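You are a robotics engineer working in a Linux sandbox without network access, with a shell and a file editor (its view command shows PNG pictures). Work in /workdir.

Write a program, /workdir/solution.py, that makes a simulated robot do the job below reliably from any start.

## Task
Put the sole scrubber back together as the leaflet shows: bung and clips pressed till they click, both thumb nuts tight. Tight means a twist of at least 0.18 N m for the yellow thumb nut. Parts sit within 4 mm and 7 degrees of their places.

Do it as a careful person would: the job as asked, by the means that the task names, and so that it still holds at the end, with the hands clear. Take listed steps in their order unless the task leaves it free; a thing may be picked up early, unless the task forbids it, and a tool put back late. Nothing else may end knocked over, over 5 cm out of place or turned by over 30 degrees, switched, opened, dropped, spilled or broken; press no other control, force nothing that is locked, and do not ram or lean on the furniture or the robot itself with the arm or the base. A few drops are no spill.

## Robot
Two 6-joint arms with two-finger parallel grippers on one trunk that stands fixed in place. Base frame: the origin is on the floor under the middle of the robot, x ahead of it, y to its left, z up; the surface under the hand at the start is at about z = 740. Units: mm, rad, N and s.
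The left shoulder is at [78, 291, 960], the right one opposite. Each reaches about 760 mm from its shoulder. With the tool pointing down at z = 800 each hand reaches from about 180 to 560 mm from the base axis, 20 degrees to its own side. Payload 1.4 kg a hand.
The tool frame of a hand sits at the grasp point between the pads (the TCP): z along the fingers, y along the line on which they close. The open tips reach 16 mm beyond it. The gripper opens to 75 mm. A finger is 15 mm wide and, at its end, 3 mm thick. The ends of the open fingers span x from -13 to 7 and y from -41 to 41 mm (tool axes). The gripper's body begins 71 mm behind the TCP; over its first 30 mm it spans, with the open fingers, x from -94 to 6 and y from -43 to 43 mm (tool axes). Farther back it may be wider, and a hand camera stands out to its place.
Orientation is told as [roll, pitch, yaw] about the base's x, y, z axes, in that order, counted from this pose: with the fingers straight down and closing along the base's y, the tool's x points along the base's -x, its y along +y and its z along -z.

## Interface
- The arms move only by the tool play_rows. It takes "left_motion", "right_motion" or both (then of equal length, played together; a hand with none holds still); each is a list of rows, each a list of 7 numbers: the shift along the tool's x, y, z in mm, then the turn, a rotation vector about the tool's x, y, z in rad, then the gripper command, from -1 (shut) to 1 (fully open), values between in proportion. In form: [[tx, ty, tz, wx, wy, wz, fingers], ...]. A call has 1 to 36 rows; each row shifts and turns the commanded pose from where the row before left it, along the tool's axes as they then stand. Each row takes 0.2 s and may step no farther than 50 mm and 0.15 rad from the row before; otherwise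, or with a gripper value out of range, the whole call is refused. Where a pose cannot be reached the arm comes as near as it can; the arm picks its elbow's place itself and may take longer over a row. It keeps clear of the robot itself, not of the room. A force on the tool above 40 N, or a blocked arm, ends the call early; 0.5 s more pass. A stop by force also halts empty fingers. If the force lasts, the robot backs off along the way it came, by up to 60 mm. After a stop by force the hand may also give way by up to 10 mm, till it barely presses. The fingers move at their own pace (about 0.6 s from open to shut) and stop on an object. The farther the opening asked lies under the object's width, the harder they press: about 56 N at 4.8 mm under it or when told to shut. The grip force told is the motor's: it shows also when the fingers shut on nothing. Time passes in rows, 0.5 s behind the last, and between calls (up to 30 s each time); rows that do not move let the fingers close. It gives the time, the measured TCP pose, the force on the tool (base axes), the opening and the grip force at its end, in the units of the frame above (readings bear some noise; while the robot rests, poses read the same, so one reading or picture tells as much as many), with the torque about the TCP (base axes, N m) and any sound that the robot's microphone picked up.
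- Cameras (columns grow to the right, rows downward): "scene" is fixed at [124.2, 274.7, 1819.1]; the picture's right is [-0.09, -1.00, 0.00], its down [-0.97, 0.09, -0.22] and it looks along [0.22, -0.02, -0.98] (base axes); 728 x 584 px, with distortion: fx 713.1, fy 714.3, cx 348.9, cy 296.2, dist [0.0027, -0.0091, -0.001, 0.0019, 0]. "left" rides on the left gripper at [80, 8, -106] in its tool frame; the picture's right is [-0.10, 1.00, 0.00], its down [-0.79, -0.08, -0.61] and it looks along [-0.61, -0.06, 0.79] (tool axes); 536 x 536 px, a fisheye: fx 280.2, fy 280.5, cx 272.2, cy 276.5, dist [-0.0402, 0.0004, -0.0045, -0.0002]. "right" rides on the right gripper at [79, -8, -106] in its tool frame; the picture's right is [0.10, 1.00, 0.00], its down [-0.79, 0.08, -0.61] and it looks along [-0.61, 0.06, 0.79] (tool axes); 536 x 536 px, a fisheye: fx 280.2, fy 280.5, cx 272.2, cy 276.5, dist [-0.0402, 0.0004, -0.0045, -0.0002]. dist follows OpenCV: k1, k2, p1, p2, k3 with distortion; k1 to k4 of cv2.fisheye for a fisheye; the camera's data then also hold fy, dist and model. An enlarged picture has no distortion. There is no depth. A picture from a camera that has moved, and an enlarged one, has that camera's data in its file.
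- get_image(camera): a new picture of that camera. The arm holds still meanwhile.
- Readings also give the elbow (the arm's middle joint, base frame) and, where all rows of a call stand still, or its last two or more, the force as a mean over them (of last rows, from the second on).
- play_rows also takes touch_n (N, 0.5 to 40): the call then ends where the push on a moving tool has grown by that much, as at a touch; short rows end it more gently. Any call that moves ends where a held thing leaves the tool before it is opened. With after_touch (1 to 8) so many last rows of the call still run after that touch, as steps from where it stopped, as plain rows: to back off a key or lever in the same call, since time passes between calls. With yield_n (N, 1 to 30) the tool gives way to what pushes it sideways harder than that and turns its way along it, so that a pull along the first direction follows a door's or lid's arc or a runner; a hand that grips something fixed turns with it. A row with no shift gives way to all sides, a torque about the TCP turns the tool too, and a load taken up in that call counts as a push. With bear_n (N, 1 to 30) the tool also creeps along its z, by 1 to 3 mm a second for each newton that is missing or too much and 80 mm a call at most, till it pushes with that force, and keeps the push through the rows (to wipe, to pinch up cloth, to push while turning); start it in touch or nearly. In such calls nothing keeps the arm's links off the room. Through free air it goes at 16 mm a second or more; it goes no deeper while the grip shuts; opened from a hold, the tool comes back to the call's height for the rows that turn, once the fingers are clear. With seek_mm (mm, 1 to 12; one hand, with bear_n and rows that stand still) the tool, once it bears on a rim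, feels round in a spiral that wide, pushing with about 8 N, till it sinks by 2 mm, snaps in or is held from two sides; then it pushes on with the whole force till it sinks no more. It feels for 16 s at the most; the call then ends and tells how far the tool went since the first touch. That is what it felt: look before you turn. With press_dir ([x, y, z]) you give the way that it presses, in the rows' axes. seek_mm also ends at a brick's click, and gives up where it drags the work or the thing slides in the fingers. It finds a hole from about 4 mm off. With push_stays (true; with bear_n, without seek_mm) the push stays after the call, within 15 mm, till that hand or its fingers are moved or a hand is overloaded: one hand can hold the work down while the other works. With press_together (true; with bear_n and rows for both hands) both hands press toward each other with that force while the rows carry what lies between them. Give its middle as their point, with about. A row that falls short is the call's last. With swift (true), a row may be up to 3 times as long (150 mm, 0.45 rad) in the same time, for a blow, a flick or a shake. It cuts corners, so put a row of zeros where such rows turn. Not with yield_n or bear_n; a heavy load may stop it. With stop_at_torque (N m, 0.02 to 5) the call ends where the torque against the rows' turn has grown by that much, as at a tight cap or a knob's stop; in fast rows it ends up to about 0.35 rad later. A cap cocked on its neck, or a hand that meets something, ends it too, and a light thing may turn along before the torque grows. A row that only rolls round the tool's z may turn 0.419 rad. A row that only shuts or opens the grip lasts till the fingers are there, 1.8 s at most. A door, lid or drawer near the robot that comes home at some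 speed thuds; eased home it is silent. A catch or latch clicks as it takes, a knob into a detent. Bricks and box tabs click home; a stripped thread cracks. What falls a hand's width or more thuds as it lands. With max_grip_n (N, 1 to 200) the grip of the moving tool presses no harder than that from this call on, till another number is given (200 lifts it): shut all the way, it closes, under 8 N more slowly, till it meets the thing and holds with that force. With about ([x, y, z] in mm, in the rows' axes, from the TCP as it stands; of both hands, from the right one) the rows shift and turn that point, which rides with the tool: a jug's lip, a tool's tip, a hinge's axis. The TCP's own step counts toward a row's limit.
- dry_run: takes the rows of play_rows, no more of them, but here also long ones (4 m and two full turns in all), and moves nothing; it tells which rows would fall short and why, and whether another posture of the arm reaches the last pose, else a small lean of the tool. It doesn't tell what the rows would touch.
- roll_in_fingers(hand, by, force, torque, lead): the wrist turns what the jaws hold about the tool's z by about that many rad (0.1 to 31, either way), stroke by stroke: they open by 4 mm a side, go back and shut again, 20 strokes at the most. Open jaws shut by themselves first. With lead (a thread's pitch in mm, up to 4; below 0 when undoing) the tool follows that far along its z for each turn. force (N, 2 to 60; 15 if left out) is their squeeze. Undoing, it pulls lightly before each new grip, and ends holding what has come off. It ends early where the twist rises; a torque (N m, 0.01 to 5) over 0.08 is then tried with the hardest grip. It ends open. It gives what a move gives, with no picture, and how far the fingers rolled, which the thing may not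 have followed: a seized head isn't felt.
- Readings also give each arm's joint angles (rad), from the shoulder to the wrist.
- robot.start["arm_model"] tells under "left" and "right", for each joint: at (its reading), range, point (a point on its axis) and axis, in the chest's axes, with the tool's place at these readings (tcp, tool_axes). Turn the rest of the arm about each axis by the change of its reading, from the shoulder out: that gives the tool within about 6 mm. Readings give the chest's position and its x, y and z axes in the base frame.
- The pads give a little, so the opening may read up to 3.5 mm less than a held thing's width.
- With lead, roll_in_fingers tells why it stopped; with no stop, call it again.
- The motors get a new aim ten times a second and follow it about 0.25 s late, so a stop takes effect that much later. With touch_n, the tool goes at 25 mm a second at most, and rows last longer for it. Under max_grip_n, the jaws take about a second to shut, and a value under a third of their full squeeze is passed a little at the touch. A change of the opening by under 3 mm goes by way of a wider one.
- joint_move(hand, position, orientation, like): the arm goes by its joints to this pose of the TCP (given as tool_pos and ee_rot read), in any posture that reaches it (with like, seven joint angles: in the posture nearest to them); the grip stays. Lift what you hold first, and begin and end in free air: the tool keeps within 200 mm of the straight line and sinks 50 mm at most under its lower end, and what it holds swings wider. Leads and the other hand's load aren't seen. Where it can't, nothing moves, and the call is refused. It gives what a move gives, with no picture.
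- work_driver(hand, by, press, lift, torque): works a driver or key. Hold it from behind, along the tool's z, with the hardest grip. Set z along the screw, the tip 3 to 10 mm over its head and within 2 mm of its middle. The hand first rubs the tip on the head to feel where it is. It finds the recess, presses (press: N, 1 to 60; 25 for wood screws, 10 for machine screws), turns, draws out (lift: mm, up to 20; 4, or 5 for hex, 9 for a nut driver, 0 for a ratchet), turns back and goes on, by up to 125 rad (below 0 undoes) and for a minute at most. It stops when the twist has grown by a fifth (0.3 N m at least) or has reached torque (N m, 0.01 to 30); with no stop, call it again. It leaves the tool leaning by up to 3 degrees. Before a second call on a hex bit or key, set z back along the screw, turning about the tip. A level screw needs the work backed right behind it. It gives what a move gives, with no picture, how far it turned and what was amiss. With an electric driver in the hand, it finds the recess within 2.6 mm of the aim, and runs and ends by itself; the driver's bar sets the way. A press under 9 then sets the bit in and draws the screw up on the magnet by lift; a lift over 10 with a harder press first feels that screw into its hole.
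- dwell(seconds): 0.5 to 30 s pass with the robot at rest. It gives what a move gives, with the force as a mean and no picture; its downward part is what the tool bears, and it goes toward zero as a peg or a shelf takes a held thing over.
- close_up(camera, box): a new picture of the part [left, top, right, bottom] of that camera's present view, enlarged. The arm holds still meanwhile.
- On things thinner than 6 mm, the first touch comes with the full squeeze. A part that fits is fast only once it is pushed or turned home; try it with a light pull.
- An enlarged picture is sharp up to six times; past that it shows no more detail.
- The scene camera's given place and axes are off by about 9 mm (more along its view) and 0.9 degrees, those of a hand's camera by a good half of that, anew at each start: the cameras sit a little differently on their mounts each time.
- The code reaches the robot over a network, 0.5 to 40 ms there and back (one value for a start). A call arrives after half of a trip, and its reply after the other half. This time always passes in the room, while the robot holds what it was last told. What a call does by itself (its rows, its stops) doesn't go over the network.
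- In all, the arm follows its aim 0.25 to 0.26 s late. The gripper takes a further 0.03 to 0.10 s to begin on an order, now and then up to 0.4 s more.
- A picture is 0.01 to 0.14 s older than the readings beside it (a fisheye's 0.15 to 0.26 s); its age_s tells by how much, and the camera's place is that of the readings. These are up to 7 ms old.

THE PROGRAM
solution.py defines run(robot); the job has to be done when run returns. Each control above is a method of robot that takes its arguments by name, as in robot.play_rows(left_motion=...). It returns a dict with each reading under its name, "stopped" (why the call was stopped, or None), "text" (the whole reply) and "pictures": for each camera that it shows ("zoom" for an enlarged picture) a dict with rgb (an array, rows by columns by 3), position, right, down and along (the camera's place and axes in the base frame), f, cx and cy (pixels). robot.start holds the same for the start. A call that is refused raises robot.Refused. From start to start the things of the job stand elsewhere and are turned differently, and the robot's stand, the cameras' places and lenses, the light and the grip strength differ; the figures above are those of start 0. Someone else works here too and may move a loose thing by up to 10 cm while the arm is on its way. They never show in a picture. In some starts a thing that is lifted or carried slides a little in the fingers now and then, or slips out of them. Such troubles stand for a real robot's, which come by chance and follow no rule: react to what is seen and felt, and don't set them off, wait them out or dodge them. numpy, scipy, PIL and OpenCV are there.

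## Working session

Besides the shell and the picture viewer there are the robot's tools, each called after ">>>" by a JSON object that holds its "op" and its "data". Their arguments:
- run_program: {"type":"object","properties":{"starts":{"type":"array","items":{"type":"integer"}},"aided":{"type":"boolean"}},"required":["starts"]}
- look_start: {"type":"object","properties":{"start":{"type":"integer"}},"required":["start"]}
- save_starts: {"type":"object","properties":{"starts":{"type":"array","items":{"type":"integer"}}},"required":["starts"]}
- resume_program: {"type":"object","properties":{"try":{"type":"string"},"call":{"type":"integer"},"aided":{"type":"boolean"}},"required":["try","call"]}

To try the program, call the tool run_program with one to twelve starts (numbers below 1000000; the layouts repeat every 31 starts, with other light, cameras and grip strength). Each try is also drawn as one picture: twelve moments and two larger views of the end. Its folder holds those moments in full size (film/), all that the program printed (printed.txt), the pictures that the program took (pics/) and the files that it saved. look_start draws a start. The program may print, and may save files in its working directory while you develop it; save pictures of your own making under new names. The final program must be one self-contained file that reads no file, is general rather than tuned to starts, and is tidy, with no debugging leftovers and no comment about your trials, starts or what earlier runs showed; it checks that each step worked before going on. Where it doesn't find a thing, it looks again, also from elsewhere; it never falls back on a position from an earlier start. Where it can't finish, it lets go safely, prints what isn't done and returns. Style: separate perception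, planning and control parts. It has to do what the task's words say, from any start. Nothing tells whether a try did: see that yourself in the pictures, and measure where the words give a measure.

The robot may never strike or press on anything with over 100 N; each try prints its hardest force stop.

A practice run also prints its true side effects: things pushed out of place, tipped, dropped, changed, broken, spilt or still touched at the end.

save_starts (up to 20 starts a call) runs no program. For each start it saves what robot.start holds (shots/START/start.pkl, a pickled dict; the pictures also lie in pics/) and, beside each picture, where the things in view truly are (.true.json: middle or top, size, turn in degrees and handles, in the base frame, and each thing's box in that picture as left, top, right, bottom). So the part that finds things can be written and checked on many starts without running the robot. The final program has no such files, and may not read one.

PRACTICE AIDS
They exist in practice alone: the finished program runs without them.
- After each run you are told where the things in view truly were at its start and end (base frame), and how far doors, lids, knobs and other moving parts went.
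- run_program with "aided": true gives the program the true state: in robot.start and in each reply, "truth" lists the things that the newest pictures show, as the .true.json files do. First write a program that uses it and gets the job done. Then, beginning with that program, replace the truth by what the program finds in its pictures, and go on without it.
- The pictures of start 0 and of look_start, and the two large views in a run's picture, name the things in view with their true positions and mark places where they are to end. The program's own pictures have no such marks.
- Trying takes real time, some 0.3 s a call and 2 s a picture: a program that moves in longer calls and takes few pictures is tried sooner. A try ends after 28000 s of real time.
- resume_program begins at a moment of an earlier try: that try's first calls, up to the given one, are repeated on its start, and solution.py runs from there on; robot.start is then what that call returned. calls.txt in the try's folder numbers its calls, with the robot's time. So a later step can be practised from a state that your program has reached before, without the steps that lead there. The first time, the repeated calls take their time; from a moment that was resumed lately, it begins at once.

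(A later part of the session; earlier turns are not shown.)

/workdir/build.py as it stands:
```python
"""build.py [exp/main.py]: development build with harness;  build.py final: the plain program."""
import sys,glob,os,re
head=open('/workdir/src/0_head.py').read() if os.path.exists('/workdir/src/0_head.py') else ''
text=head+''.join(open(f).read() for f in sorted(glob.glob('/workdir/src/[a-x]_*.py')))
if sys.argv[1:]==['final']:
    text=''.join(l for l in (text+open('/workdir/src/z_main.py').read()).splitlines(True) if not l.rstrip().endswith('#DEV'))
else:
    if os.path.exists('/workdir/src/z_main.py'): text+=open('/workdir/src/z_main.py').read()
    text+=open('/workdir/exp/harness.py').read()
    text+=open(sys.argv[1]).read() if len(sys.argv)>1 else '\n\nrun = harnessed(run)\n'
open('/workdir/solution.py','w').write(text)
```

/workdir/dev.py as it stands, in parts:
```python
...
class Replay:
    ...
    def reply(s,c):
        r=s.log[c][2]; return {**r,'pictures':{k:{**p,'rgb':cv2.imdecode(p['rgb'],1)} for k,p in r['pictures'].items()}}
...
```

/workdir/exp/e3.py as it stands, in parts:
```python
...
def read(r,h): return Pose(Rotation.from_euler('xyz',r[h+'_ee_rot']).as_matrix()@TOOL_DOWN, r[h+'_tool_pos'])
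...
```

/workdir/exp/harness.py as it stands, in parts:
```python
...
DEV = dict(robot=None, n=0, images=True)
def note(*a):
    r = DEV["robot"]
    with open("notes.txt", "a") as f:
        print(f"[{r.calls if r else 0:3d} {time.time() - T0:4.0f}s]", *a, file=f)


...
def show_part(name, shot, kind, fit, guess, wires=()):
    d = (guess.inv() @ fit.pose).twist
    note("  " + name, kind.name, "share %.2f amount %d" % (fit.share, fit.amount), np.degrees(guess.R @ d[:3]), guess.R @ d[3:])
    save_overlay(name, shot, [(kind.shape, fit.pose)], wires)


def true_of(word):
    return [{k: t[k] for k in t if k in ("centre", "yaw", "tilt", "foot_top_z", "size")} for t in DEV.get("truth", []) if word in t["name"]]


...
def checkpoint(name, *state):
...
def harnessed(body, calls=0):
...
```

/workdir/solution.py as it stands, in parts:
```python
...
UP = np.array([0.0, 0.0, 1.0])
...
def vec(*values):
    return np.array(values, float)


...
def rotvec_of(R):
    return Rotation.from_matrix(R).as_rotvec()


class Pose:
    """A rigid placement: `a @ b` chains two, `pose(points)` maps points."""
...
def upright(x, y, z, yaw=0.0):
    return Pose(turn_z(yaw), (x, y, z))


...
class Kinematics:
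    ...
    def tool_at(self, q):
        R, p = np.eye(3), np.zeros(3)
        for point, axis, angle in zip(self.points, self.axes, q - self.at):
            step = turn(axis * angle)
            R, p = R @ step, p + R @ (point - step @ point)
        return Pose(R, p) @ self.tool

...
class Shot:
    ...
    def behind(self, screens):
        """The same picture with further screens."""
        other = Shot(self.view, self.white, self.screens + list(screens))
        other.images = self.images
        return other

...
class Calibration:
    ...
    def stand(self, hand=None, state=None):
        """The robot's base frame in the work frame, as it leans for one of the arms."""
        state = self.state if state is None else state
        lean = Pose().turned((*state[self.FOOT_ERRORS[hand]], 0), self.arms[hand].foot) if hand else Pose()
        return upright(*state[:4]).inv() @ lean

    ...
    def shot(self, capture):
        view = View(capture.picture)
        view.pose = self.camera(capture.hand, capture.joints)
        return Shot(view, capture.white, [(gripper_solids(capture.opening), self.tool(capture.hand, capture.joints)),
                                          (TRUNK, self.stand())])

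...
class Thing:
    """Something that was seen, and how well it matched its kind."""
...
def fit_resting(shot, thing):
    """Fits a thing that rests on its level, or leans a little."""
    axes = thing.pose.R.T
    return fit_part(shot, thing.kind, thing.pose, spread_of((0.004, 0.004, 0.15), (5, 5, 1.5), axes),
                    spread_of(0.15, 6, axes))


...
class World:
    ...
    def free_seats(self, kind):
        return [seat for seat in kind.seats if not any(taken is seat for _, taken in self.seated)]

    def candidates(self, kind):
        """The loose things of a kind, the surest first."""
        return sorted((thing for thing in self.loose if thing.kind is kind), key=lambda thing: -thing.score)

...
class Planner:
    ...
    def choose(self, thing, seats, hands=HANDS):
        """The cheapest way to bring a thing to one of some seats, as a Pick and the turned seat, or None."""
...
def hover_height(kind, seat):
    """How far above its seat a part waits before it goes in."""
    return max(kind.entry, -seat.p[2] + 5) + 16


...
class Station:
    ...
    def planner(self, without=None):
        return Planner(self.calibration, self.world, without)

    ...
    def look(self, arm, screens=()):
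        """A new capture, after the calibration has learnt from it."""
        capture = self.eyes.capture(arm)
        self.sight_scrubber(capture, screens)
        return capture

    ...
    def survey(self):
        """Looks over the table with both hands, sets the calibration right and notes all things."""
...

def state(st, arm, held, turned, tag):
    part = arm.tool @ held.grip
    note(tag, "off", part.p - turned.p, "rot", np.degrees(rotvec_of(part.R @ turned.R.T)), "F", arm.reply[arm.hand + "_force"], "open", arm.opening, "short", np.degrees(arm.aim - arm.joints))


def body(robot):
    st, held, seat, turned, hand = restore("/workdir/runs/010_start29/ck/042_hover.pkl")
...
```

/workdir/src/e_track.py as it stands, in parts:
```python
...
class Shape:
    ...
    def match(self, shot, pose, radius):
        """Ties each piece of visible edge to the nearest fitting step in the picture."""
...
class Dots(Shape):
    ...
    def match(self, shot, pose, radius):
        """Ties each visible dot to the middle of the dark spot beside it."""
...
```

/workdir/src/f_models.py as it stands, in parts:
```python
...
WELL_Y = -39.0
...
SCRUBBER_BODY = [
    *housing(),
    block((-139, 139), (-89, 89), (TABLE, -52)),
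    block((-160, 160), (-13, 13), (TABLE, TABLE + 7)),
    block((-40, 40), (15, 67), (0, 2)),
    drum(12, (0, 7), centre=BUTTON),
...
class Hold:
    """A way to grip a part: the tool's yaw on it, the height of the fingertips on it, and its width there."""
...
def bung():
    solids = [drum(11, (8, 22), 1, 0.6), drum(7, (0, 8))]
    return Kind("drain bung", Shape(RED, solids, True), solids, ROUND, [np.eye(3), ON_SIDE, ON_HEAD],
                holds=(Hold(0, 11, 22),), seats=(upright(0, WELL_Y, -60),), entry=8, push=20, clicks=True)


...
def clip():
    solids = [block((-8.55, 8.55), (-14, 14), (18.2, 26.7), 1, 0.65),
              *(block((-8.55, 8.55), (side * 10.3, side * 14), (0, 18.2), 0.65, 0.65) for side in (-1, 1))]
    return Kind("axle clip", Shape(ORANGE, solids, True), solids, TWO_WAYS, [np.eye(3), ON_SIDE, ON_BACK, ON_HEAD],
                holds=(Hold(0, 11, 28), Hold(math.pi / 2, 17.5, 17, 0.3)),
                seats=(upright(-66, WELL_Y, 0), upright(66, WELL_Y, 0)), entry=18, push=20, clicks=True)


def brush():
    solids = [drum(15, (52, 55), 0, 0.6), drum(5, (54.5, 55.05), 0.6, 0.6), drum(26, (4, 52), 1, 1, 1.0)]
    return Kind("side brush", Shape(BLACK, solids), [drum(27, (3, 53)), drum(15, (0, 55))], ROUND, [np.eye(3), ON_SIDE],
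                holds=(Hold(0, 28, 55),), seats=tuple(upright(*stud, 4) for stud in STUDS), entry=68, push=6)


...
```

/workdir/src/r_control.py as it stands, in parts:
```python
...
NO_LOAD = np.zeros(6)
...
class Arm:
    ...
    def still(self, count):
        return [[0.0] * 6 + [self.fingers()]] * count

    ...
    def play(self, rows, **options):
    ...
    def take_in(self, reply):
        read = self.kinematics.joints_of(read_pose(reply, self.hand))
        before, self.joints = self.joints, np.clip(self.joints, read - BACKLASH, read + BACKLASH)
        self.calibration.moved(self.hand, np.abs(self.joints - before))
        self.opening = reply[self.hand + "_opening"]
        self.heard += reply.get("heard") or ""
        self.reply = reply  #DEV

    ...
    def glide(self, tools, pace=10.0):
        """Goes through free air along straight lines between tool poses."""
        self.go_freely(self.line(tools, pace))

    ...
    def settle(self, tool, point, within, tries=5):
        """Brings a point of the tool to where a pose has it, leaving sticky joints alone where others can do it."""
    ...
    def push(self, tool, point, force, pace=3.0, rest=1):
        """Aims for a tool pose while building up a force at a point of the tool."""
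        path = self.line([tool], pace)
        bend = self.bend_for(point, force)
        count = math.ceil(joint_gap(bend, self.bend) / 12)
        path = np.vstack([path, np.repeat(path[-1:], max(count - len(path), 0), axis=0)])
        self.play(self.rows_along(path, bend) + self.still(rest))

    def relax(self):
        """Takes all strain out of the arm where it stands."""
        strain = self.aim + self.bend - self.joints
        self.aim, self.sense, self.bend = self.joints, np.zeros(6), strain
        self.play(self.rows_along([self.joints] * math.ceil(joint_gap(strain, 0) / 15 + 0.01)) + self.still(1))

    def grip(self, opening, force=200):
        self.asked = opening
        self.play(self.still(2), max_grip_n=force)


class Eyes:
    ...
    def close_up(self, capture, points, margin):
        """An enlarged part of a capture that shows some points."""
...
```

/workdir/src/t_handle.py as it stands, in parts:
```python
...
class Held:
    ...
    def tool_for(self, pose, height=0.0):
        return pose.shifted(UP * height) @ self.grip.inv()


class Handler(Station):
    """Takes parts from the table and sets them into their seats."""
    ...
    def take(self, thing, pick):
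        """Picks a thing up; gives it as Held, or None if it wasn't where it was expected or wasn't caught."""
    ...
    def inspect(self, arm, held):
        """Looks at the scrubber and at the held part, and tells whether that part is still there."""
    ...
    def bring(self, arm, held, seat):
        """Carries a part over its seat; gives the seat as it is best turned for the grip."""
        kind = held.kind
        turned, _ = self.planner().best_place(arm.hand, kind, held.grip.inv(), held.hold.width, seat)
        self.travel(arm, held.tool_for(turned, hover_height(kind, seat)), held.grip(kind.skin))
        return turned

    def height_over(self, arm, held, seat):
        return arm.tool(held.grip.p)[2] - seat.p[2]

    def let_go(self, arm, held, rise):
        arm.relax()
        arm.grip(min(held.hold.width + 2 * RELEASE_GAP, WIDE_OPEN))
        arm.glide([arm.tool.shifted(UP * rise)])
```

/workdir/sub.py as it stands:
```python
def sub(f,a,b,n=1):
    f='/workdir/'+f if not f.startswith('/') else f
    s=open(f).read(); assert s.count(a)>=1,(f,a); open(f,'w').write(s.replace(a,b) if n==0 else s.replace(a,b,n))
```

```bash
cd /workdir; python3 - <<'EOF'
from sub import sub
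sub('src/r_control.py','''    def relax(self):''','''    def seek(self, force, reach):
        """Feels round for the way down, and then pushes down with a force."""
        down = [float(value) for value in -UP @ self.command.R]
        try:
            self.play(self.still(4), bear_n=force, seek_mm=reach, press_dir=down)
        except Stopped:
            return
        note("SEEK ended without stop", self.reply["text"])  #DEV
        self.resume()

    def resume(self):
        """Goes on from where the arm stands, as the robot does after a stop."""
        self.command, self.aim = self.kinematics.tool_at(self.joints), self.joints
        self.sense, self.bend = np.zeros(6), NO_LOAD

    def relax(self):''')
sub('src/t_handle.py','''    def let_go(self, arm, held, rise):''','''    def set_in(self, arm, held, seat):
        """Lowers a held part into its seat, and tells whether it went home."""
        kind, point = held.kind, held.grip.p
        arm.heard = ""
        arm.glide([held.tool_for(seat, kind.entry + 7)], 8)
        arm.settle(held.tool_for(seat, kind.entry + 3), point, 0.6, 3)
        state(self, arm, held, seat, "settled")  #DEV
        arm.push(held.tool_for(seat, kind.entry - 5), point, -2 * UP, 2)
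        state(self, arm, held, seat, "entered")  #DEV
        if self.height_over(arm, held, seat) < kind.entry - 3:
            arm.push(held.tool_for(seat), point, -3 * UP, 5)
            state(self, arm, held, seat, "lowered")  #DEV
        if self.height_over(arm, held, seat) > 2 or kind.clicks and not arm.heard:
            arm.seek(kind.push, 6)
            state(self, arm, held, seat, "sought")  #DEV
        arm.relax()
        state(self, arm, held, seat, "relaxed")  #DEV
        return bool(arm.heard) if kind.clicks else self.height_over(arm, held, seat) < 3

    def let_go(self, arm, held, rise):''')
sub('src/f_models.py','entry=8, push=20','entry=8, push=28')
sub('src/f_models.py','entry=18, push=20','entry=18, push=28')
sub('src/f_models.py','upright(0, WELL_Y, -60)','upright(0, WELL_Y, -59)')
sub('src/f_models.py','holds=(Hold(0, 28, 55),)','holds=(Hold(0, 28, 55), Hold(0, 14, 55, 0.1))')
sub('exp/harness.py','''def true_of(word):''','''def state(st, arm, held, turned, tag):
    part = arm.tool @ held.grip
    note("   ", tag, "off", part.p - turned.p, "rot", np.degrees(rotvec_of(part.R @ turned.R.T)), "F", arm.reply[arm.hand + "_force"], "M", arm.reply[arm.hand + "_moment"], "open", arm.opening, "short", np.degrees(arm.aim - arm.joints), arm.heard)


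def true_of(word):''')
EOF
cat > exp/m4.py <<'EOF'


def tell_truth(st, kind):
    S = st.calibration.stand()
    for t in DEV.get("truth", []):
        if t["name"].split()[-2:] == kind.name.split()[-2:] or kind is SIEVE and "sieve" in t["name"]:
            note("    TRUE", S(vec(*t["centre"])), t["centre"], "yaw", t["yaw"] + math.degrees(S.yaw), "tilt", t["tilt"], t["foot_top_z"])


def fetch(st, kind):
    for attempt in range(3):
        thing = st.world.candidates(kind)[0]
        pick, seat, turned = st.planner(thing).choose(thing, st.world.free_seats(kind))
        note("PLAN", kind.name, pick.hand, round(math.degrees(pick.tilt)), pick.opening, round(pick.cost, 2), pick.hold)
        held = st.take(thing, pick)
        if held:
            break
    arm = st.arms[pick.hand]
    turned = st.bring(arm, held, seat)
    st.inspect(arm, held)
    tell_truth(st, kind)
    note("    believed", (arm.tool @ held.grip)(kind.middle))
    checkpoint("hover", st, held, seat, turned, arm.hand)
    return arm, held, seat, turned


def finish(st, arm, held, seat, turned):
    kind = held.kind
    st.let_go(arm, held, hover_height(kind, seat))
    st.world.seated.append((kind, seat))
    capture = st.look(arm)
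    zoom = st.calibration.shot(st.eyes.close_up(capture, seat(kind.corners), 22)).behind([(SCRUBBER_BODY, Pose())])
    show_part("done", zoom, kind, fit_resting(zoom, Thing(kind, turned, 1)), turned)
    tell_truth(st, kind)
    checkpoint("done", st)


def one(st, kind):
    arm, held, seat, turned = fetch(st, kind)
    for again in range(2):
        if st.set_in(arm, held, turned):
            break
        arm.glide([held.tool_for(turned, hover_height(kind, seat))])
        st.inspect(arm, held)
    finish(st, arm, held, seat, turned)


def body(robot):
    global TILTS
    st = Handler(robot)
    st.survey()
    checkpoint("survey", st)
    x, y = st.calibration.state[:2]
    if abs(y - 108) < 25:
        for kind in (BUNG, SIEVE, ROLLER, CLIP, CLIP):
            one(st, kind)
    elif abs(y - 28) < 25:
        for kind in (ROLLER, CLIP, BRUSH, BRUSH, BOTTLE):
            one(st, kind)
    else:
        one(st, BRUSH)
        stud = st.world.seated[0][1]
        NUT.seats = tuple(s for s in NUT.seats if abs(s.p[0] - stud.p[0]) < 1)
        TILTS = [0.0]
        arm, held, seat, turned = fetch(st, NUT)
        arm.glide([held.tool_for(turned, 20)], 8)
        arm.settle(held.tool_for(turned, 16), held.grip.p, 0.6, 3)
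        state(st, arm, held, turned, "settled")
        arm.push(held.tool_for(turned, 9), held.grip.p, -2 * UP, 2)
        state(st, arm, held, turned, "entered")
        st.look(arm); tell_truth(st, NUT)
        arm.seek(6, 5)
        state(st, arm, held, turned, "sought")
        st.look(arm); tell_truth(st, NUT)
        for by in (6.3, 12.6, 31, 31):
            r = robot.roll_in_fingers(hand=arm.hand, by=by, force=15, torque=0.25, lead=1.25)
            arm.take_in(r)
            state(st, arm, held, turned, "rolled")
            st.look(arm); tell_truth(st, NUT)
            if "twist" in r["text"] and "rose" in r["text"]:
                break


run = harnessed(body)
EOF
python3 build.py exp/m4.py; python3 -c "import ast;ast.parse(open('solution.py').read())"
```

```text
(no output)
```

>>> {"op": "run_program", "data": {"starts": [29,18,13], "aided": true}}

```text
start 29: the program ran to its end; ended at 246 s after 123 calls; force stops 1, the hardest at 41 N; side effects: none; picture: runs/012_start29/film.png
truly, at the start (base frame, mm): steel sieve middle [257.0, 320.0, 748.0], turned -162.0 degrees; blue roller brush middle [450.0, 426.0, 771.0], turned 97.0 degrees; green soap bottle middle [386.0, -205.0, 782.0], turned 16.0 degrees; black side brush middle [422.0, -116.0, 767.0], turned -153.0 degrees; black side brush middle [610.0, -147.0, 767.0], turned -41.0 degrees; red drain bung middle [372.0, 398.0, 760.0], turned -83.0 degrees; orange axle clip middle [246.0, -193.0, 753.0], turned 67.0 degrees; yellow thumb nut middle [294.0, 187.0, 748.0], turned -57.0 degrees; orange axle clip middle [259.0, -39.0, 753.0], turned 98.0 degrees; yellow thumb nut middle [390.0, -288.0, 748.0], turned -130.0 degrees
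truly, at the end (base frame, mm): steel sieve middle [380.0, 90.0, 786.0], turned -90.0 degrees; blue roller brush middle [365.0, 89.0, 818.0], turned -90.0 degrees; green soap bottle middle [386.0, -205.0, 782.0], turned 16.0 degrees; black side brush middle [422.0, -116.0, 767.0], turned -153.0 degrees; black side brush middle [610.0, -147.0, 767.0], turned -41.0 degrees; orange axle clip middle [246.0, -193.0, 753.0], turned 67.0 degrees; yellow thumb nut middle [294.0, 187.0, 748.0], turned -57.0 degrees; orange axle clip middle [259.0, -39.0, 753.0], turned 98.0 degrees; yellow thumb nut middle [390.0, -288.0, 748.0], turned -130.0 degrees
ne 1789, in take
    arm.glide([on], 5)
    ~~~~~~~~~^^^^^^^^^
  File "solution.py", line 1516, in glide
    self.go_freely(self.line(tools, pace))
    ~~~~~~~~~~~~~~^^^^^^^^^^^^^^^^^^^^^^^^
  File "solution.py", line 1531, in go_freely
    self.play(self.rows_along(path) + self.still(1))
    ~~~~~~~~~^^^^^^^^^^^^^^^^^^^^^^^^^^^^^^^^^^^^^^^
  File "solution.py", line 1494, in play
    raise Stopped(reply["stopped"])
<run_path>.Stopped: stopped in row 5 (left hand): the force on the tool passed its limit at 41 N (the readings are from after the stop); the commanded pose is now the measured one

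start 18: the program ran to its end; ended at 344 s after 178 calls; force stops 0; side effects: scrub side1 on the floor; picture: runs/012_start18/film.png
truly, at the start (base frame, mm): steel sieve middle [394.0, 431.0, 748.0], turned -73.0 degrees; blue roller brush middle [573.0, 315.0, 771.0], turned -90.0 degrees; green soap bottle middle [533.0, -261.0, 782.0], turned -50.0 degrees; black side brush middle [608.0, -177.0, 767.0], turned -118.0 degrees; black side brush middle [420.0, -385.0, 767.0], turned 88.0 degrees; red drain bung middle [492.0, 315.0, 760.0], turned -90.0 degrees; orange axle clip middle [402.0, 43.0, 753.0], turned -20.0 degrees; yellow thumb nut middle [393.0, -103.0, 748.0], turned -125.0 degrees; orange axle clip middle [320.0, 138.0, 753.0], turned -130.0 degrees; yellow thumb nut middle [665.0, -267.0, 748.0], turned 113.0 degrees; wooden draining board middle [540.0, 315.0, 748.0], turned -90.0 degrees
truly, at the end (base frame, mm): steel sieve middle [394.0, 431.0, 748.0], turned -73.0 degrees; blue roller brush middle [466.0, 41.0, 816.0], turned -89.0 degrees; green soap bottle middle [533.0, -261.0, 782.0], turned -50.0 degrees; black side brush middle [570.0, -45.0, 843.0], turned -105.0 degrees; black side brush middle [537.0, -811.0, 54.0], turned -178.0 degrees; red drain bung middle [492.0, 315.0, 760.0], turned -90.0 degrees; orange axle clip middle [402.0, 43.0, 753.0], turned -20.0 degrees; yellow thumb nut middle [393.0, -103.0, 748.0], turned -125.0 degrees; orange axle clip middle [574.0, 218.0, 748.0], turned -105.0 degrees; yellow thumb nut middle [665.0, -267.0, 748.0], turned 113.0 degrees; left cork footbed middle [435.0, 612.0, 747.0], turned 0.0 degrees
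Traceback (most recent call last):
  File "solution.py", line 1986, in run
    body(robot)
    ~~~~^^^^^^^
  File "solution.py", line 2052, in body
    one(st, kind)
    ~~~^^^^^^^^^^
  File "solution.py", line 2032, in one
    arm, held, seat, turned = fetch(st, kind)
                              ~~~~~^^^^^^^^^^
  File "solution.py", line 2012, in fetch
    turned = st.bring(arm, held, seat)
  File "solution.py", line 1817, in bring
    kind = held.kind
           ^^^^^^^^^
AttributeError: 'NoneType' object has no attribute 'kind'

start 13: the program ran to its end; ended at 296 s after 95 calls; force stops 0; side effects: scrub base is still touched; scrub side0 is still touched; picture: runs/012_start13/film.png
truly, at the start (base frame, mm): steel sieve middle [271.0, 287.0, 748.0], turned 99.0 degrees; blue roller brush middle [375.0, 630.0, 771.0], turned -83.0 degrees; green soap bottle middle [491.0, 21.0, 782.0], turned -115.0 degrees; black side brush middle [355.0, -17.0, 767.0], turned -175.0 degrees; black side brush middle [317.0, 175.0, 767.0], turned -103.0 degrees; red drain bung middle [294.0, 620.0, 760.0], turned -83.0 degrees; orange axle clip middle [261.0, 483.0, 753.0], turned -168.0 degrees; yellow thumb nut middle [493.0, 101.0, 748.0], turned -18.0 degrees; orange axle clip middle [546.0, 262.0, 748.0], turned -17.0 degrees; yellow thumb nut middle [271.0, 71.0, 748.0], turned 134.0 degrees; wooden draining board middle [342.0, 626.0, 748.0], turned -83.0 degrees
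truly, at the end (base frame, mm): steel sieve middle [271.0, 287.0, 748.0], turned 99.0 degrees; blue roller brush middle [375.0, 630.0, 771.0], turned -83.0 degrees; green soap bottle middle [491.0, 21.0, 782.0], turned -115.0 degrees; black side brush middle [470.0, 425.0, 843.0], turned -178.0 degrees; black side brush middle [317.0, 175.0, 767.0], turned -103.0 degrees; red drain bung middle [294.0, 620.0, 760.0], turned -83.0 degrees; orange axle clip middle [261.0, 483.0, 753.0], turned -168.0 degrees; yellow thumb nut middle [493.0, 101.0, 748.0], turned -18.0 degrees; orange axle clip middle [546.0, 262.0, 748.0], turned -17.0 degrees; yellow thumb nut middle [455.0, 656.0, 748.0], turned 151.0 degrees; leaflet middle [603.0, 654.0, 883.0], turned -89.0 degrees; wooden draining board middle [342.0, 626.0, 748.0], turned -83.0 degrees
```

```bash
cd /workdir; grep -v "route\|base l\|base r\|CHECKP" runs/012_start29/notes.txt | sed -n '14,200p' | cut -c1-250 | grep -v "^ *File\|^    [~a-z]"
```

```text
[ 28  180s] study drain bung 0.93 [0.93 0.93 0.  ]
[ 29  182s]   rest drain bung share 0.87 amount 101 [ 0.01  0.02 -1.05] [-1.2   1.61 -0.01]
[ 32  192s] at part [-0.03 -0.12 -0.84] 0.09
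[ 33  195s] gripped 20.6 of 22 [ 0.68 -0.16 -0.4 ] 51.9
[ 38  221s]   held drain bung share 0.54 amount 29 [-0.01 -0.01 -0.  ] [-0.49  0.7   0.26]
[ 38  221s]     TRUE [ -0.73 -41.54  32.43] [381.0, 89.0, 845.0] yaw -6.582800490867257 tilt 1 [834.0, 856.0]
[ 38  221s]     believed [  0.81 -37.89  32.66]
[ 40  232s]     settled off [-0.37 -0.3  11.4 ] rot [ 0.18 -0.15  0.01] F [-0.1, -0.7, 1.7] M [0.0, 0.07, -0.01] open 20.6 short [ 0.    0.31 -0.43  0.35 -0.04 -0.  ] 
[ 41  237s]     entered off [-1.18 -1.87  5.73] rot [-0.32  0.13  0.33] F [-0.5, 0.7, 6.8] M [-0.03, 0.06, -0.01] open 20.6 short [ 0.03  0.46  0.02 -0.87 -0.   -0.31] 
[ 42  263s] STOPPED stopped in row 4 (left hand): it sank and bears again, or is held from two sides; the commanded pose is now the measured one
[ 42  263s] TEXT ['the left tool went since the first touch: [2.0, -0.6, -6.7]', 'heard: snap', 'stopped in row 4 (left hand): it sank and bears again, or is held from two sides; the commanded pose is now the measured one'] {'the left tool went since
[ 42  263s]     sought off [-0.19  0.83 -0.88] rot [ 0.9  -1.   -0.21] F [0.0, -0.7, 0.0] M [0.04, 0.08, 0.0] open 20.6 short [0. 0. 0. 0. 0. 0.] snap
[ 43  267s]     relaxed off [-0.07  1.   -0.84] rot [ 0.93 -1.02 -0.21] F [-0.2, 0.9, 1.0] M [0.06, 0.07, 0.03] open 20.6 short [0.   0.   0.01 0.03 0.   0.  ] snap
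[ 48  282s]   done drain bung share 0.97 amount 90 [ 0.95 -1.17 -3.41] [-0.78 -0.09 -0.93]
[ 48  282s]     TRUE [ -1.72 -41.48 -48.83] [381.0, 90.0, 764.0] yaw -6.595789146537015 tilt 1 [753.0, 776.0]
[ 48  282s] PLAN sieve left 15 26.0 0.1 Hold(yaw=1.5707963267948966, tips=5, width=6, cost=0.0)
[ 50  292s] study sieve 0.82 [ 0.31 -0.95  0.  ]
[ 51  295s]   rest sieve share 0.99 amount 278 [-0.17 -0.07  0.34] [ 1.73  1.09 -2.45]
[ 57  311s] at part [ 0.11 -0.51  0.52] 0.17
[ 58  314s] gripped 5.0 of 6 [-0.2  -1.82  0.41] 52.0
[ 63  341s]   held sieve share 1.00 amount 236 [-0.02 -0.13 -0.15] [-0.19 -0.08  0.13]
[ 63  341s]     TRUE [ -2.71 -46.47  29.12] [376.0, 91.0, 842.0] yaw -0.6006270281504555 tilt 0 [834.0, 850.0]
[ 63  341s]     believed [ -0.57 -41.99  29.8 ]
[ 67  352s]     settled off [-0.27  0.24 37.34] rot [ 0.09  0.2  -0.01] F [-0.7, -0.6, 0.1] M [0.03, 0.03, -0.07] open 5.0 short [ 0.    0.    0.03 -0.04 -0.12  0.  ] 
[ 68  355s]     entered off [ 0.56 -0.67 33.85] rot [-0.13 -0.1  -0.11] F [0.7, -0.7, 5.7] M [0.09, 0.24, 0.01] open 5.0 short [-0.04  0.4   0.38 -0.81  0.17  0.03] 
[ 69  402s] TEXT ['the left tool went since the first touch: [0.2, -0.2, -1.4]'] {'the left tool went since the first touch': [0.2, -0.2, -1.4]}
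[ 69  402s] SEEK ended without stop time_s: 148.3
left_tool_pos: [377.4, 89.2, 829.6]
left_ee_rot: [0.014, -0.272, -0.002]
left_force: [3.8, 1.9, 7.9]
left_mean force: [-0.36, 0.14, 7.08]
left_moment: [-0.01, 0.28, -0.13]
left_opening: 5.0
left_grasp_force: 51.9
left_joint angles: [0.595, 0.482, 0.0, 1.826, 0.613, 1.733, 0.576]
left_elbow: [178.0, 220.2, 1193.9]
right_tool_pos: [165.2, -506.9, 1014.7]
right_ee_rot: [0.007, 0.004, -1.1]
right_force: [-0.4, 0.3, -0.1]
right_mean force: [0.16, 0.04, 0.01]
right_moment: [-0.01, -0.02, 0.0]
right_opening: 75.0
right_grasp_force: 0.1
right_joint angles: [-1.105, 0.024, 0.0, 1.663, 1.456, 1.564, -0.005]
right_elbow: [71.9, -324.1, 1224.1]
left joints allow a turn about the tool's z of: [2.793, -1.396]
the left tool went since the first touch: [0.2, -0.2, -1.4]
chest position: [-0.1, 0.0, 960.0]
chest axes: [[1.0, 0.0, 0.0], [0.0, 1.0, 0.0], [0.0, 0.0, 1.0]]
[ 69  402s]     sought off [ 1.58 -1.29 32.03] rot [1.34 0.68 1.49] F [3.8, 1.9, 7.9] M [-0.01, 0.28, -0.13] open 5.0 short [0. 0. 0. 0. 0. 0.] 
[ 70  406s]     relaxed off [ 1.58 -1.29 32.03] rot [1.34 0.68 1.49] F [2.4, 3.4, 4.9] M [-0.14, 0.16, -0.1] open 5.0 short [0. 0. 0. 0. 0. 0.] 
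[ 73  416s]   held sieve share 0.99 amount 234 [-3.39 -0.58 -0.25] [ 0.04 -0.65  0.43]
[ 77  428s]     settled off [-1.34 -3.37 36.03] rot [-0.57  0.49 -0.2 ] F [-1.2, 1.4, 0.1] M [-0.02, -0.02, 0.0] open 5.0 short [-0.14  0.   -0.1  -0.63 -0.04  0.07] 
[ 78  433s]     entered off [-1.22 -3.64 33.25] rot [-0.97  0.21 -0.29] F [-1.3, 0.8, 10.1] M [-0.01, 0.35, -0.01] open 5.0 short [ 0.04  0.31  0.49 -1.69  0.45  0.23] 
[ 79  481s] TEXT ['the left tool went since the first touch: [-0.4, 4.4, 0.6]'] {'the left tool went since the first touch': [-0.4, 4.4, 0.6]}
[ 79  481s] SEEK ended without stop time_s: 173.6
left_tool_pos: [375.9, 98.5, 830.1]
left_ee_rot: [-0.014, -0.324, -0.002]
left_force: [-3.7, -0.3, 7.3]
left_mean force: [-0.19, -0.35, 7.14]
left_moment: [0.29, -0.3, 0.06]
left_opening: 5.2
left_grasp_force: 52.1
left_joint angles: [0.578, 0.415, 0.0, 1.932, 0.511, 1.733, 0.552]
left_elbow: [165.9, 231.0, 1201.9]
right_tool_pos: [165.1, -506.9, 1014.7]
right_ee_rot: [0.007, 0.004, -1.099]
right_force: [-0.8, 0.3, 0.1]
right_mean force: [0.07, 0.06, 0.06]
right_moment: [-0.02, 0.03, 0.03]
right_opening: 75.0
right_grasp_force: 0.0
right_joint angles: [-1.105, 0.024, 0.0, 1.663, 1.456, 1.564, -0.005]
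right_elbow: [71.9, -324.1, 1224.1]
left joints allow a turn about the tool's z of: [2.793, -1.396]
the left tool went since the first touch: [-0.4, 4.4, 0.6]
chest position: [-0.2, -0.1, 960.0]
chest axes: [[1.0, 0.0, 0.0001], [0.0, 1.0, 0.0001], [-0.0001, -0.0001, 1.0]]
[ 79  481s]     sought off [-6.5  -3.17 33.22] rot [ 0.92 -1.27  0.49] F [-3.7, -0.3, 7.3] M [0.29, -0.3, 0.06] open 5.2 short [0. 0. 0. 0. 0. 0.] 
[ 80  485s]     relaxed off [-6.87  0.64 35.55] rot [ 0.92 -1.82  0.53] F [-3.5, -2.0, 0.4] M [0.09, -0.06, 0.06] open 5.0 short [ 0.62 -0.06  0.64 -0.21  0.61  0.42] 
[ 83  494s]   held sieve share 0.98 amount 238 [-1.61  0.99  0.31] [-0.24 -0.26  0.04]
[ 88  510s]   done sieve share 1.00 amount 240 [ 0.03 -0.01  0.27] [ 0.77  1.02 -0.67]
[ 88  510s]     TRUE [ -1.73 -42.35 -27.03] [380.0, 90.0, 786.0] yaw 0.3783752184540248 tilt 0 [778.0, 794.0]
[ 88  510s] PLAN roller brush left 15 67.0 0.1 Hold(yaw=0, tips=-8, width=47, cost=0.0)
[ 90  525s] study roller brush 0.92 [0. 0. 0.]
[ 91  528s]   rest roller brush share 0.76 amount 64 [ 0.    0.   -2.64] [ 0.45  0.59 -0.45]
[ 97  540s] at part [-3.4  -2.81 -1.18] 0.77
[ 98  543s] gripped 46.2 of 47 [-3.04 -2.8  -1.19] 51.9
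[103  579s]   held roller brush share 0.64 amount 95 [-0.11  0.42 -0.49] [-2.01  0.67  2.96]
[103  579s]     TRUE [  2.35 -54.26  21.88] [368.0, 86.0, 835.0] yaw 0.36649743632007414 tilt 39 [801.0, 868.0]
[103  579s]     believed [  0.65 -50.82  25.99]
[107  592s]     settled off [ -1.44 -10.74  14.14] rot [-2.39  0.11 -0.18] F [-2.6, -1.7, -1.9] M [-0.14, 0.02, -0.04] open 46.2 short [-0.12 -0.14 -0.52 -1.44  1.24  0.  ] 
[108  596s]     entered off [ -1.39 -11.21  10.75] rot [-2.74 -0.54 -0.33] F [-3.2, 1.9, 4.5] M [-0.24, 0.09, -0.19] open 46.2 short [ 0.18  0.4  -0.16 -2.35  2.    0.27] 
[109  599s]     lowered off [ -1.8  -11.6    5.55] rot [-2.58 -0.63 -0.39] F [-3.0, 0.3, 8.1] M [0.3, 0.09, -0.2] open 46.2 short [ 0.19  1.03 -0.19 -2.79  2.    0.35] 
[110  651s] TEXT ['the left tool went since the first touch: [-0.1, 0.6, -4.4]'] {'the left tool went since the first touch': [-0.1, 0.6, -4.4]}
[110  651s] SEEK ended without stop time_s: 231.5
left_tool_pos: [371.2, 91.9, 827.0]
left_ee_rot: [-0.058, -0.318, -1.564]
left_force: [-7.1, 0.9, 6.4]
left_mean force: [-2.85, -0.2, 6.75]
left_moment: [0.13, 0.02, -0.29]
left_opening: 46.2
left_grasp_force: 52.0
left_joint angles: [0.553, 0.497, 0.0, 1.81, 0.712, 1.271, -1.002]
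left_elbow: [184.0, 223.1, 1191.9]
right_tool_pos: [165.1, -506.9, 1014.7]
right_ee_rot: [0.007, 0.002, -1.099]
right_force: [0.0, 0.2, -0.7]
right_mean force: [0.0, -0.02, 0.05]
right_moment: [-0.03, 0.0, 0.0]
right_opening: 75.0
right_grasp_force: 0.0
right_joint angles: [-1.105, 0.024, 0.0, 1.663, 1.456, 1.564, -0.005]
right_elbow: [71.8, -323.0, 1224.0]
left joints allow a turn about the tool's z of: [1.047, -3.142]
the left tool went since the first touch: [-0.1, 0.6, -4.4]
chest position: [-0.3, 0.0, 960.0]
chest axes: [[1.0, 0.0, 0.0002], [0.0, 1.0, 0.0], [-0.0002, 0.0, 1.0]]
[110  651s]     sought off [ -3.07 -11.34   0.37] rot [-2.03 -1.7  -0.03] F [-7.1, 0.9, 6.4] M [0.13, 0.02, -0.29] open 46.2 short [0. 0. 0. 0. 0. 0.] 
[111  654s]     relaxed off [ -2.56 -10.25   1.21] rot [-1.66 -1.87  0.05] F [-4.3, 1.5, 1.9] M [-0.09, 0.1, -0.26] open 46.2 short [ 0.    0.2  -0.11  0.34 -0.06 -0.08] 
[116  668s]   done roller brush share 0.09 amount 7 [-0.    0.    1.35] [ 1.98 -0.06  0.02]
[116  668s]     TRUE [ -0.64 -57.31   4.68] [365.0, 89.0, 818.0] yaw 0.37185505874920466 tilt 87 [793.0, 842.0]
[116  668s] PLAN axle clip left 15 48.0 0.03 Hold(yaw=0, tips=11, width=28, cost=0.0)
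[118  677s] study axle clip 0.9 [ 0.93 -0.93  0.  ]
[119  680s]   rest axle clip share 0.76 amount 116 [-0.07 -0.    3.04] [ 1.2   0.01 -1.8 ]
[123  691s] STOPPED stopped in row 5 (left hand): the force on the tool passed its limit at 41 N (the readings are from after the stop); the commanded pose is now the measured one
[123  691s] TEXT ['stopped in row 5 (left hand): the force on the tool passed its limit at 41 N (the readings are from after the stop); the commanded pose is now the measured one'] {'stops so far': '1, the hardest at 41 N'}
[123  691s] Traceback (most recent call last):
                              ~~~~~^^^^^^^^^^
<run_path>.Stopped: stopped in row 5 (left hand): the force on the tool passed its limit at 41 N (the readings are from after the stop); the commanded pose is now the measured one

[123  691s] end
```

```bash
cd /workdir; cat > nv.sh <<'EOF'
#!/bin/bash
# nv.sh RUN [from-call] : compact notes
grep -v "route\|  base l\|  base r\|CHECKP\|^left\|^right\|^chest\|^the \|^ *File\|^    [~a-z]\|STOPPED" runs/$1/notes.txt | awk -v f=${2:-27} -v t=${3:-9999} '{ if (match($0,/^\[ *[0-9]+/)) c=substr($0,2,RLENGTH-1)+0; if (c>=f && c<=t) print }' | sed -e 's/; the commanded pose is now the measured one//g' -e 's/ {.*//' -e 's/  */ /g' | cut -c1-${W:-215}
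EOF
chmod +x nv.sh; ./nv.sh 012_start18 24
```

```text
[ 25 127s] fingers right 1.0 [-0. -0. 0. 2.61 -0.68 1.42]
[ 26 135s] overview 0.98 190 [ 0. -0. -0. 6.96 12.89 2.78]
[ 26 140s] leaflet [-342.94 112.99 -72. ] -5 0.59
[ 26 148s] drain bung [-275. -29.] yaw 0 lean 0 s 0.92; [-533. 62.] yaw 0 lean 0 s 0.63;
[ 26 148s] sieve [-391. -126.] yaw 17 lean 0 s 0.86;
[ 26 148s] roller brush [-276. 60.] yaw 0 lean 0 s 0.93;
[ 26 148s] axle clip [ -98. -201.] yaw 140 lean 0 s 0.90; [ -2. -117.] yaw 70 lean 0 s 0.89;
[ 26 148s] side brush [215. 83.] yaw 0 lean 0 s 0.78; [422. -97.] yaw 0 lean 0 s 0.70;
[ 26 148s] thumb nut [ 144. -127.] yaw 0 lean 0 s 0.91; [303. 144.] yaw 0 lean 0 s 0.87;
[ 26 148s] soap bottle [302. 14.] yaw 0 lean 0 s 0.85;
[ 26 149s] PLAN roller brush left 15 67.0 0.8 Hold(yaw=0, tips=-8, width=47, cost=0.0)
[ 28 176s] study roller brush 0.92 [ 3.04 -9.12 0. ]
[ 29 179s] rest roller brush share 0.70 amount 139 [ 0.11 -0.84 -0.13] [-3.21 3.33 7.7 ]
[ 34 193s] at part [ 0.02 -0.46 0.7 ] 0.08
[ 35 196s] gripped 46.4 of 47 [ 0.12 -0.6 1.07] 55.1
[ 40 222s] held roller brush share 0.74 amount 138 [-0.16 0.92 -0.21] [-4.16 0.18 2.56]
[ 40 222s] TRUE [ 8.47 -33.9 35.31] [479.0, 37.0, 850.0] yaw -0.5369144392245602 tilt 1 [825.0, 874.0]
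[ 40 222s] believed [ -1.58 -39.98 40.93]
[ 44 236s] settled off [-0.62 -1.02 18.55] rot [-0.29 0.33 -0.08] F [0.0, -0.7, -1.7] M [-0.03, 0.0, -0.01] open 46.4 short [ 0. 0. 0.37 -0.7 -0. 0. ] 
[ 45 241s] entered off [ 1.04 0.78 10.64] rot [ 0.09 -0.63 0.05] F [-0.1, -0.1, 2.7] M [-0.2, 0.04, 0.01] open 46.4 short [ 0.12 0.22 -0.05 0.24 0.5 -0.01] 
[ 46 244s] lowered off [ 1.97 -0.01 8.02] rot [ 0.01 -1.6 0.09] F [2.5, 0.2, 7.1] M [-0.46, -0.02, -0.14] open 46.4 short [ 0.29 1.16 -0.33 0.04 1.38 -0.01] 
[ 47 295s] TEXT ['the left tool went since the first touch: [0.0, 0.3, -1.0]']
[ 47 295s] SEEK ended without stop time_s: 109.9
[ 47 295s] sought off [0.19 1.15 7.21] rot [-1.41 -0.4 -0.08] F [-6.8, 2.8, 4.6] M [-0.13, -0.01, 0.03] open 46.4 short [0. 0. 0. 0. 0. 0.] 
[ 48 299s] relaxed off [0.06 1.18 7.13] rot [-1.41 -0.39 -0.07] F [-5.4, 2.3, 2.3] M [0.05, 0.02, 0.03] open 46.4 short [ 0.01 0. -0.02 0.01 0. 0. ] 
[ 51 307s] held roller brush share 0.69 amount 109 [ 0. -0.06 0.01] [-0.13 0.04 -0.36]
[ 55 319s] settled off [ 0.31 0.69 15.6 ] rot [ 0.28 0.3 -0.1 ] F [2.7, -0.8, -1.2] M [0.02, -0.02, 0.06] open 46.4 short [-0.14 -0.19 0.01 0.26 -0.42 -0.01] 
[ 56 325s] entered off [ 1.35 -0.37 7.08] rot [ 0.02 -0.08 -0.17] F [2.1, 0.5, 4.4] M [-0.29, 0.03, -0.06] open 46.4 short [-0.14 -0.15 -0.16 0.37 0.07 0.02] 
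[ 57 328s] lowered off [ 1.23 -0.6 5.28] rot [ 0.16 -0.18 -0.11] F [2.2, -0.6, 10.5] M [0.1, 0.07, -0.07] open 46.4 short [-0.14 0.51 0.28 -0.55 0.07 -0.05] 
[ 58 375s] TEXT ['the left tool went since the first touch: [0.3, 3.5, -2.0]']
[ 58 375s] SEEK ended without stop time_s: 136.2
[ 58 375s] sought off [-3.28 0.18 3.97] rot [1.46 0.22 0.11] F [2.8, -3.8, 6.8] M [0.54, 0.05, -0.01] open 46.4 short [0. 0. 0. 0. 0. 0.] 
[ 59 379s] relaxed off [-4.09 -0.07 5.31] rot [1.4 0.35 0.37] F [6.1, -3.7, 0.6] M [0.18, 0.07, -0.11] open 46.4 short [ 0.04 0.12 0.09 -0.29 -0.11 -0.22] 
[ 62 388s] held roller brush share 0.69 amount 116 [ 0. -0.03 0.01] [-0.17 -0. 0.01]
[ 67 402s] done roller brush share 0.11 amount 15 [ 0. -0. 0.13] [0.32 1.81 0.17]
[ 67 402s] TRUE [ 2.45 -44.86 11.69] [468.0, 43.0, 826.0] yaw -4.539586062348022 tilt 10 [790.0, 862.0]
[ 67 402s] PLAN axle clip left 15 48.0 0.09 Hold(yaw=0, tips=11, width=28, cost=0.0)
[ 69 414s] study axle clip 0.9 [1.87 2.8 0. ]
[ 70 417s] rest axle clip share 0.73 amount 148 [ 0.16 -0.04 5.42] [-2.43 1.58 -3.39]
[ 76 429s] at part [ 0.88 6.6 -0.53] 1.63
[ 77 432s] gripped 27.0 of 28 [ 1.03 7.99 -0.59] 55.3
[ 82 465s] held axle clip share 0.64 amount 81 [ 0.77 4.33 -1.23] [-0.23 0.33 0.25]
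[ 82 465s] TRUE [ 1.86 -110.87 -61.45] [402.0, 43.0, 753.0] yaw 69.47027570909852 tilt 0 [740.0, 767.0]
[ 82 465s] TRUE [-65.39 -29.25 41.55] [483.0, 111.0, 856.0] yaw 179.47027570909853 tilt 2 [842.0, 870.0]
[ 82 465s] believed [-67.84 -36.02 42.31]
[ 86 478s] settled off [-0.3 1.47 23.32] rot [ 0.06 -0.03 -0.24] F [-3.1, 1.2, -1.1] M [0.06, -0.05, 0.01] open 27.0 short [ 0.11 0. 0.54 -0.45 0.05 0.35] 
[ 87 483s] entered off [ 0.24 2.1 16.03] rot [ 0.39 -0.19 -0.14] F [2.7, -0.4, 6.6] M [0.04, 0.12, 0.01] open 27.0 short [ 0.08 0.13 0.45 -0.21 0.06 0.23] 
[ 88 533s] TEXT ['the left tool went since the first touch: [-2.7, 1.4, -2.9]']
[ 88 533s] SEEK ended without stop time_s: 188.8
[ 88 533s] sought off [-0.98 0.62 10.48] rot [ 3.7 -2.6 -0.02] F [-1.9, 0.0, 12.8] M [0.11, 0.18, 0.05] open 27.0 short [0. 0. 0. 0. 0. 0.] 
[ 89 537s] relaxed off [ 0.28 0.75 12.09] rot [ 4.01 -2.7 -0.29] F [2.7, -0.6, 8.5] M [0.08, 0.17, 0.01] open 27.0 short [-0.15 0.28 -0.12 0.14 0. 0.13] 
[ 92 546s] held axle clip share 0.79 amount 68 [ 0. 0.07 -0.01] [-0.1 -0.11 0.07]
[ 96 559s] settled off [-0.7 -0.4 16.32] rot [ 0.06 0.24 -0.09] F [2.6, -0.4, -0.9] M [0.0, -0.08, 0.0] open 27.0 short [ 0. -0.17 -0.8 0.89 -0.14 0.12] 
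[ 97 564s] entered off [ 0.14 0.7 13.19] rot [ 0.12 -0.09 -0.65] F [0.9, -0.4, 3.8] M [0.14, 0.04, 0.01] open 27.0 short [ 0.04 -0.1 0.22 -0.18 0.14 0.71] 
[ 98 568s] lowered off [ 0.57 0.8 11.42] rot [ 0.4 -0.45 -0.61] F [0.8, -0.1, 11.7] M [0.17, 0.11, 0.0] open 27.0 short [ 0.09 1. 0.95 -1.6 0.37 0.68] 
[ 99 601s] TEXT ['the left tool went since the first touch: [1.6, -2.1, -13.4]', 'stopped in row 4 (left hand): it sank and bears again, or is held from two sides']
[ 99 601s] sought off [ 5.45 2.53 -0.55] rot [ 1.08 -4.17 -0.14] F [0.4, -1.2, 4.0] M [0.12, 0.17, 0.0] open 27.0 short [0. 0. 0. 0. 0. 0.] 
[100 606s] relaxed off [5.6 2.91 3.97] rot [ 1.18 -4.22 -0.14] F [0.1, 0.7, -6.4] M [0.0, -0.03, 0.02] open 27.0 short [ 0. 0.35 0.48 -0.71 0. 0. ] 
[103 617s] held axle clip share 0.77 amount 97 [-0.07 -0.04 0.08] [0.03 0. 0.03]
[105 625s] TEXT ['heard: thud']
[108 634s] done axle clip share 0.00 amount 0 [0. 0. 0.] [0. 0. 0.]
[108 634s] TRUE [ 1.88 -110.94 -61.06] [402.0, 43.0, 753.0] yaw 69.47842776171956 tilt 0 [740.0, 767.0]
[108 634s] TRUE [-171.55 62.64 -66.06] [574.0, 218.0, 748.0] yaw -15.521572238280442 tilt 90 [740.0, 757.0]
[108 635s] PLAN side brush right 38 75.0 0.0 Hold(yaw=0, tips=28, width=55, cost=0.0)
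[111 656s] study side brush 0.88 [3.26 0. 0. ]
[112 658s] rest side brush share 0.60 amount 228 [4.14 1.21 2.17] [-0.47 -0.71 4.55]
[118 672s] at part [-1.37 -0.07 0.22] 0.15
[119 678s] gripped 54.3 of 55 [-1.32 -0.1 0.2 ] 54.6
[124 702s] held side brush share 0.51 amount 123 [-4.52 -2.67 0.05] [ 0.7 -1.68 -1.56]
[124 702s] TRUE [ 82.16 63.42 106.17] [577.0, -36.0, 920.0] yaw -15.514186723256202 tilt 5 [889.0, 951.0]
[124 702s] TRUE [429.74 -96.71 -46.83] [420.0, -385.0, 767.0] yaw 177.48581327674378 tilt 0 [740.0, 795.0]
[124 702s] believed [ 81.74 49.28 113.22]
[128 715s] settled off [-0.34 0.63 72.39] rot [ 0.27 -0. 0.07] F [-2.9, -1.4, -1.0] M [0.08, -0.03, 0.04] open 54.3 short [-0.04 0.1 0.02 0.11 -0.07 0.1 ] 
[129 721s] entered off [-2.28 4.35 70.9 ] rot [1.22 0.47 0.03] F [-1.5, -2.0, 5.5] M [-0.06, 0.12, -0.01] open 54.3 short [-0.06 0.35 0.51 0.46 -0.11 0.06] 
[130 770s] TEXT ['the right tool went since the first touch: [5.4, 4.0, 0.8]']
[130 770s] SEEK ended without stop time_s: 266.8
[130 770s] sought off [-5.49 13.81 70.92] rot [ 5.37 1.72 -0.58] F [0.7, 1.1, 9.4] M [-0.15, 0.21, -0.01] open 54.3 short [0. 0. 0. 0. 0. 0.] 
[131 774s] relaxed off [-6.47 13.44 71.34] rot [ 5.52 1.8 -0.52] F [0.0, 0.0, 7.4] M [-0.09, 0.17, -0.01] open 54.3 short [-0.11 0.14 -0.24 0.27 -0.04 -0.04] 
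[134 783s] held side brush share 0.64 amount 162 [ 0.38 0.25 -0.34] [-0.96 1.31 -3.07]
[138 797s] settled off [ 0.67 -2.33 68.73] rot [-0.73 -0.23 0.11] F [2.0, 1.1, 5.4] M [0.0, -0.03, -0.01] open 54.3 short [ 0. -0.28 0.35 -0.83 0.12 0. ] 
[139 802s] entered off [ 0.39 -2.72 66.99] rot [0.03 0.15 0.15] F [0.0, -0.6, 11.7] M [-0.06, 0.07, 0.0] open 54.3 short [-0.02 0.86 -0.55 -0.21 0.17 0.02] 
[140 848s] TEXT ['the right tool went since the first touch: [4.1, 1.4, 0.2]']
[140 848s] SEEK ended without stop time_s: 292.6
[140 848s] sought off [-0.19 0.67 68.48] rot [-1.28 0.44 0.9 ] F [1.3, 3.0, 8.4] M [0.04, 0.05, -0.06] open 54.3 short [0. 0. 0. 0. 0. 0.] 
[141 852s] relaxed off [ 0.09 0.56 68.53] rot [-1.25 0.45 0.88] F [0.7, 1.4, 4.3] M [0.12, -0.08, 0.01] open 54.3 short [ 0.02 0.1 -0.17 0.11 0. 0. ] 
[144 860s] held side brush share 0.61 amount 157 [-0.03 -0. -0.01] [ 0.08 -0.33 0.09]
[149 874s] done side brush share 0.40 amount 111 [ 0.01 -0.02 -0.35] [ 0.85 -1.28 0.06]
[149 874s] TRUE [91.32 56.14 29.32] [570.0, -45.0, 843.0] yaw -15.542949054945666 tilt 0 [816.0, 871.0]
[149 874s] TRUE [429.88 -97.07 -46.68] [420.0, -385.0, 767.0] yaw 177.45705094505433 tilt 0 [740.0, 795.0]
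[149 876s] PLAN side brush right 53 75.0 0.01 Hold(yaw=0, tips=28, width=55, cost=0.0)
[151 891s] study side brush 0.9 [ 2.18 -7.62 0. ]
[152 893s] rest side brush share 0.70 amount 223 [-0.03 0.05 3.2 ] [-0.18 -1.62 1.99]
[158 904s] at part [ -0.32 -7.07 -15.95] 3.57
[159 906s] gripped 0.0 of 55 [ -0.59 -6.82 -15.69] 42.0
[162 916s] PLAN side brush right 53 75.0 0.01 Hold(yaw=0, tips=28, width=55, cost=0.0)
[164 922s] study side brush 0.86 [ 4.35 16.32 -1.99]
[165 924s] rest side brush share 0.63 amount 203 [ 1.68 -0.12 0.36] [0.64 4.6 2.68]
[165 925s] PLAN side brush right 53 75.0 0.0 Hold(yaw=0, tips=28, width=55, cost=0.0)
[167 931s] study side brush 0.91 [ 0. 2.18 -2.67]
[168 933s] rest side brush share 0.71 amount 219 [ 0.03 0.04 -0. ] [-0.9 -0.16 0.38]
[174 942s] at part [-34.91 9.4 -7.81] 5.23
[175 944s] gripped 0.0 of 55 [-36.16 9.89 -7.83] 39.1
[178 951s] TEXT ['heard: thud']
[178 951s] Traceback (most recent call last):
 ~~~~~^^^^^^^^^^
 ^^^^^^^^^
AttributeError: 'NoneType' object has no attribute 'kind'

[178 951s] end
```

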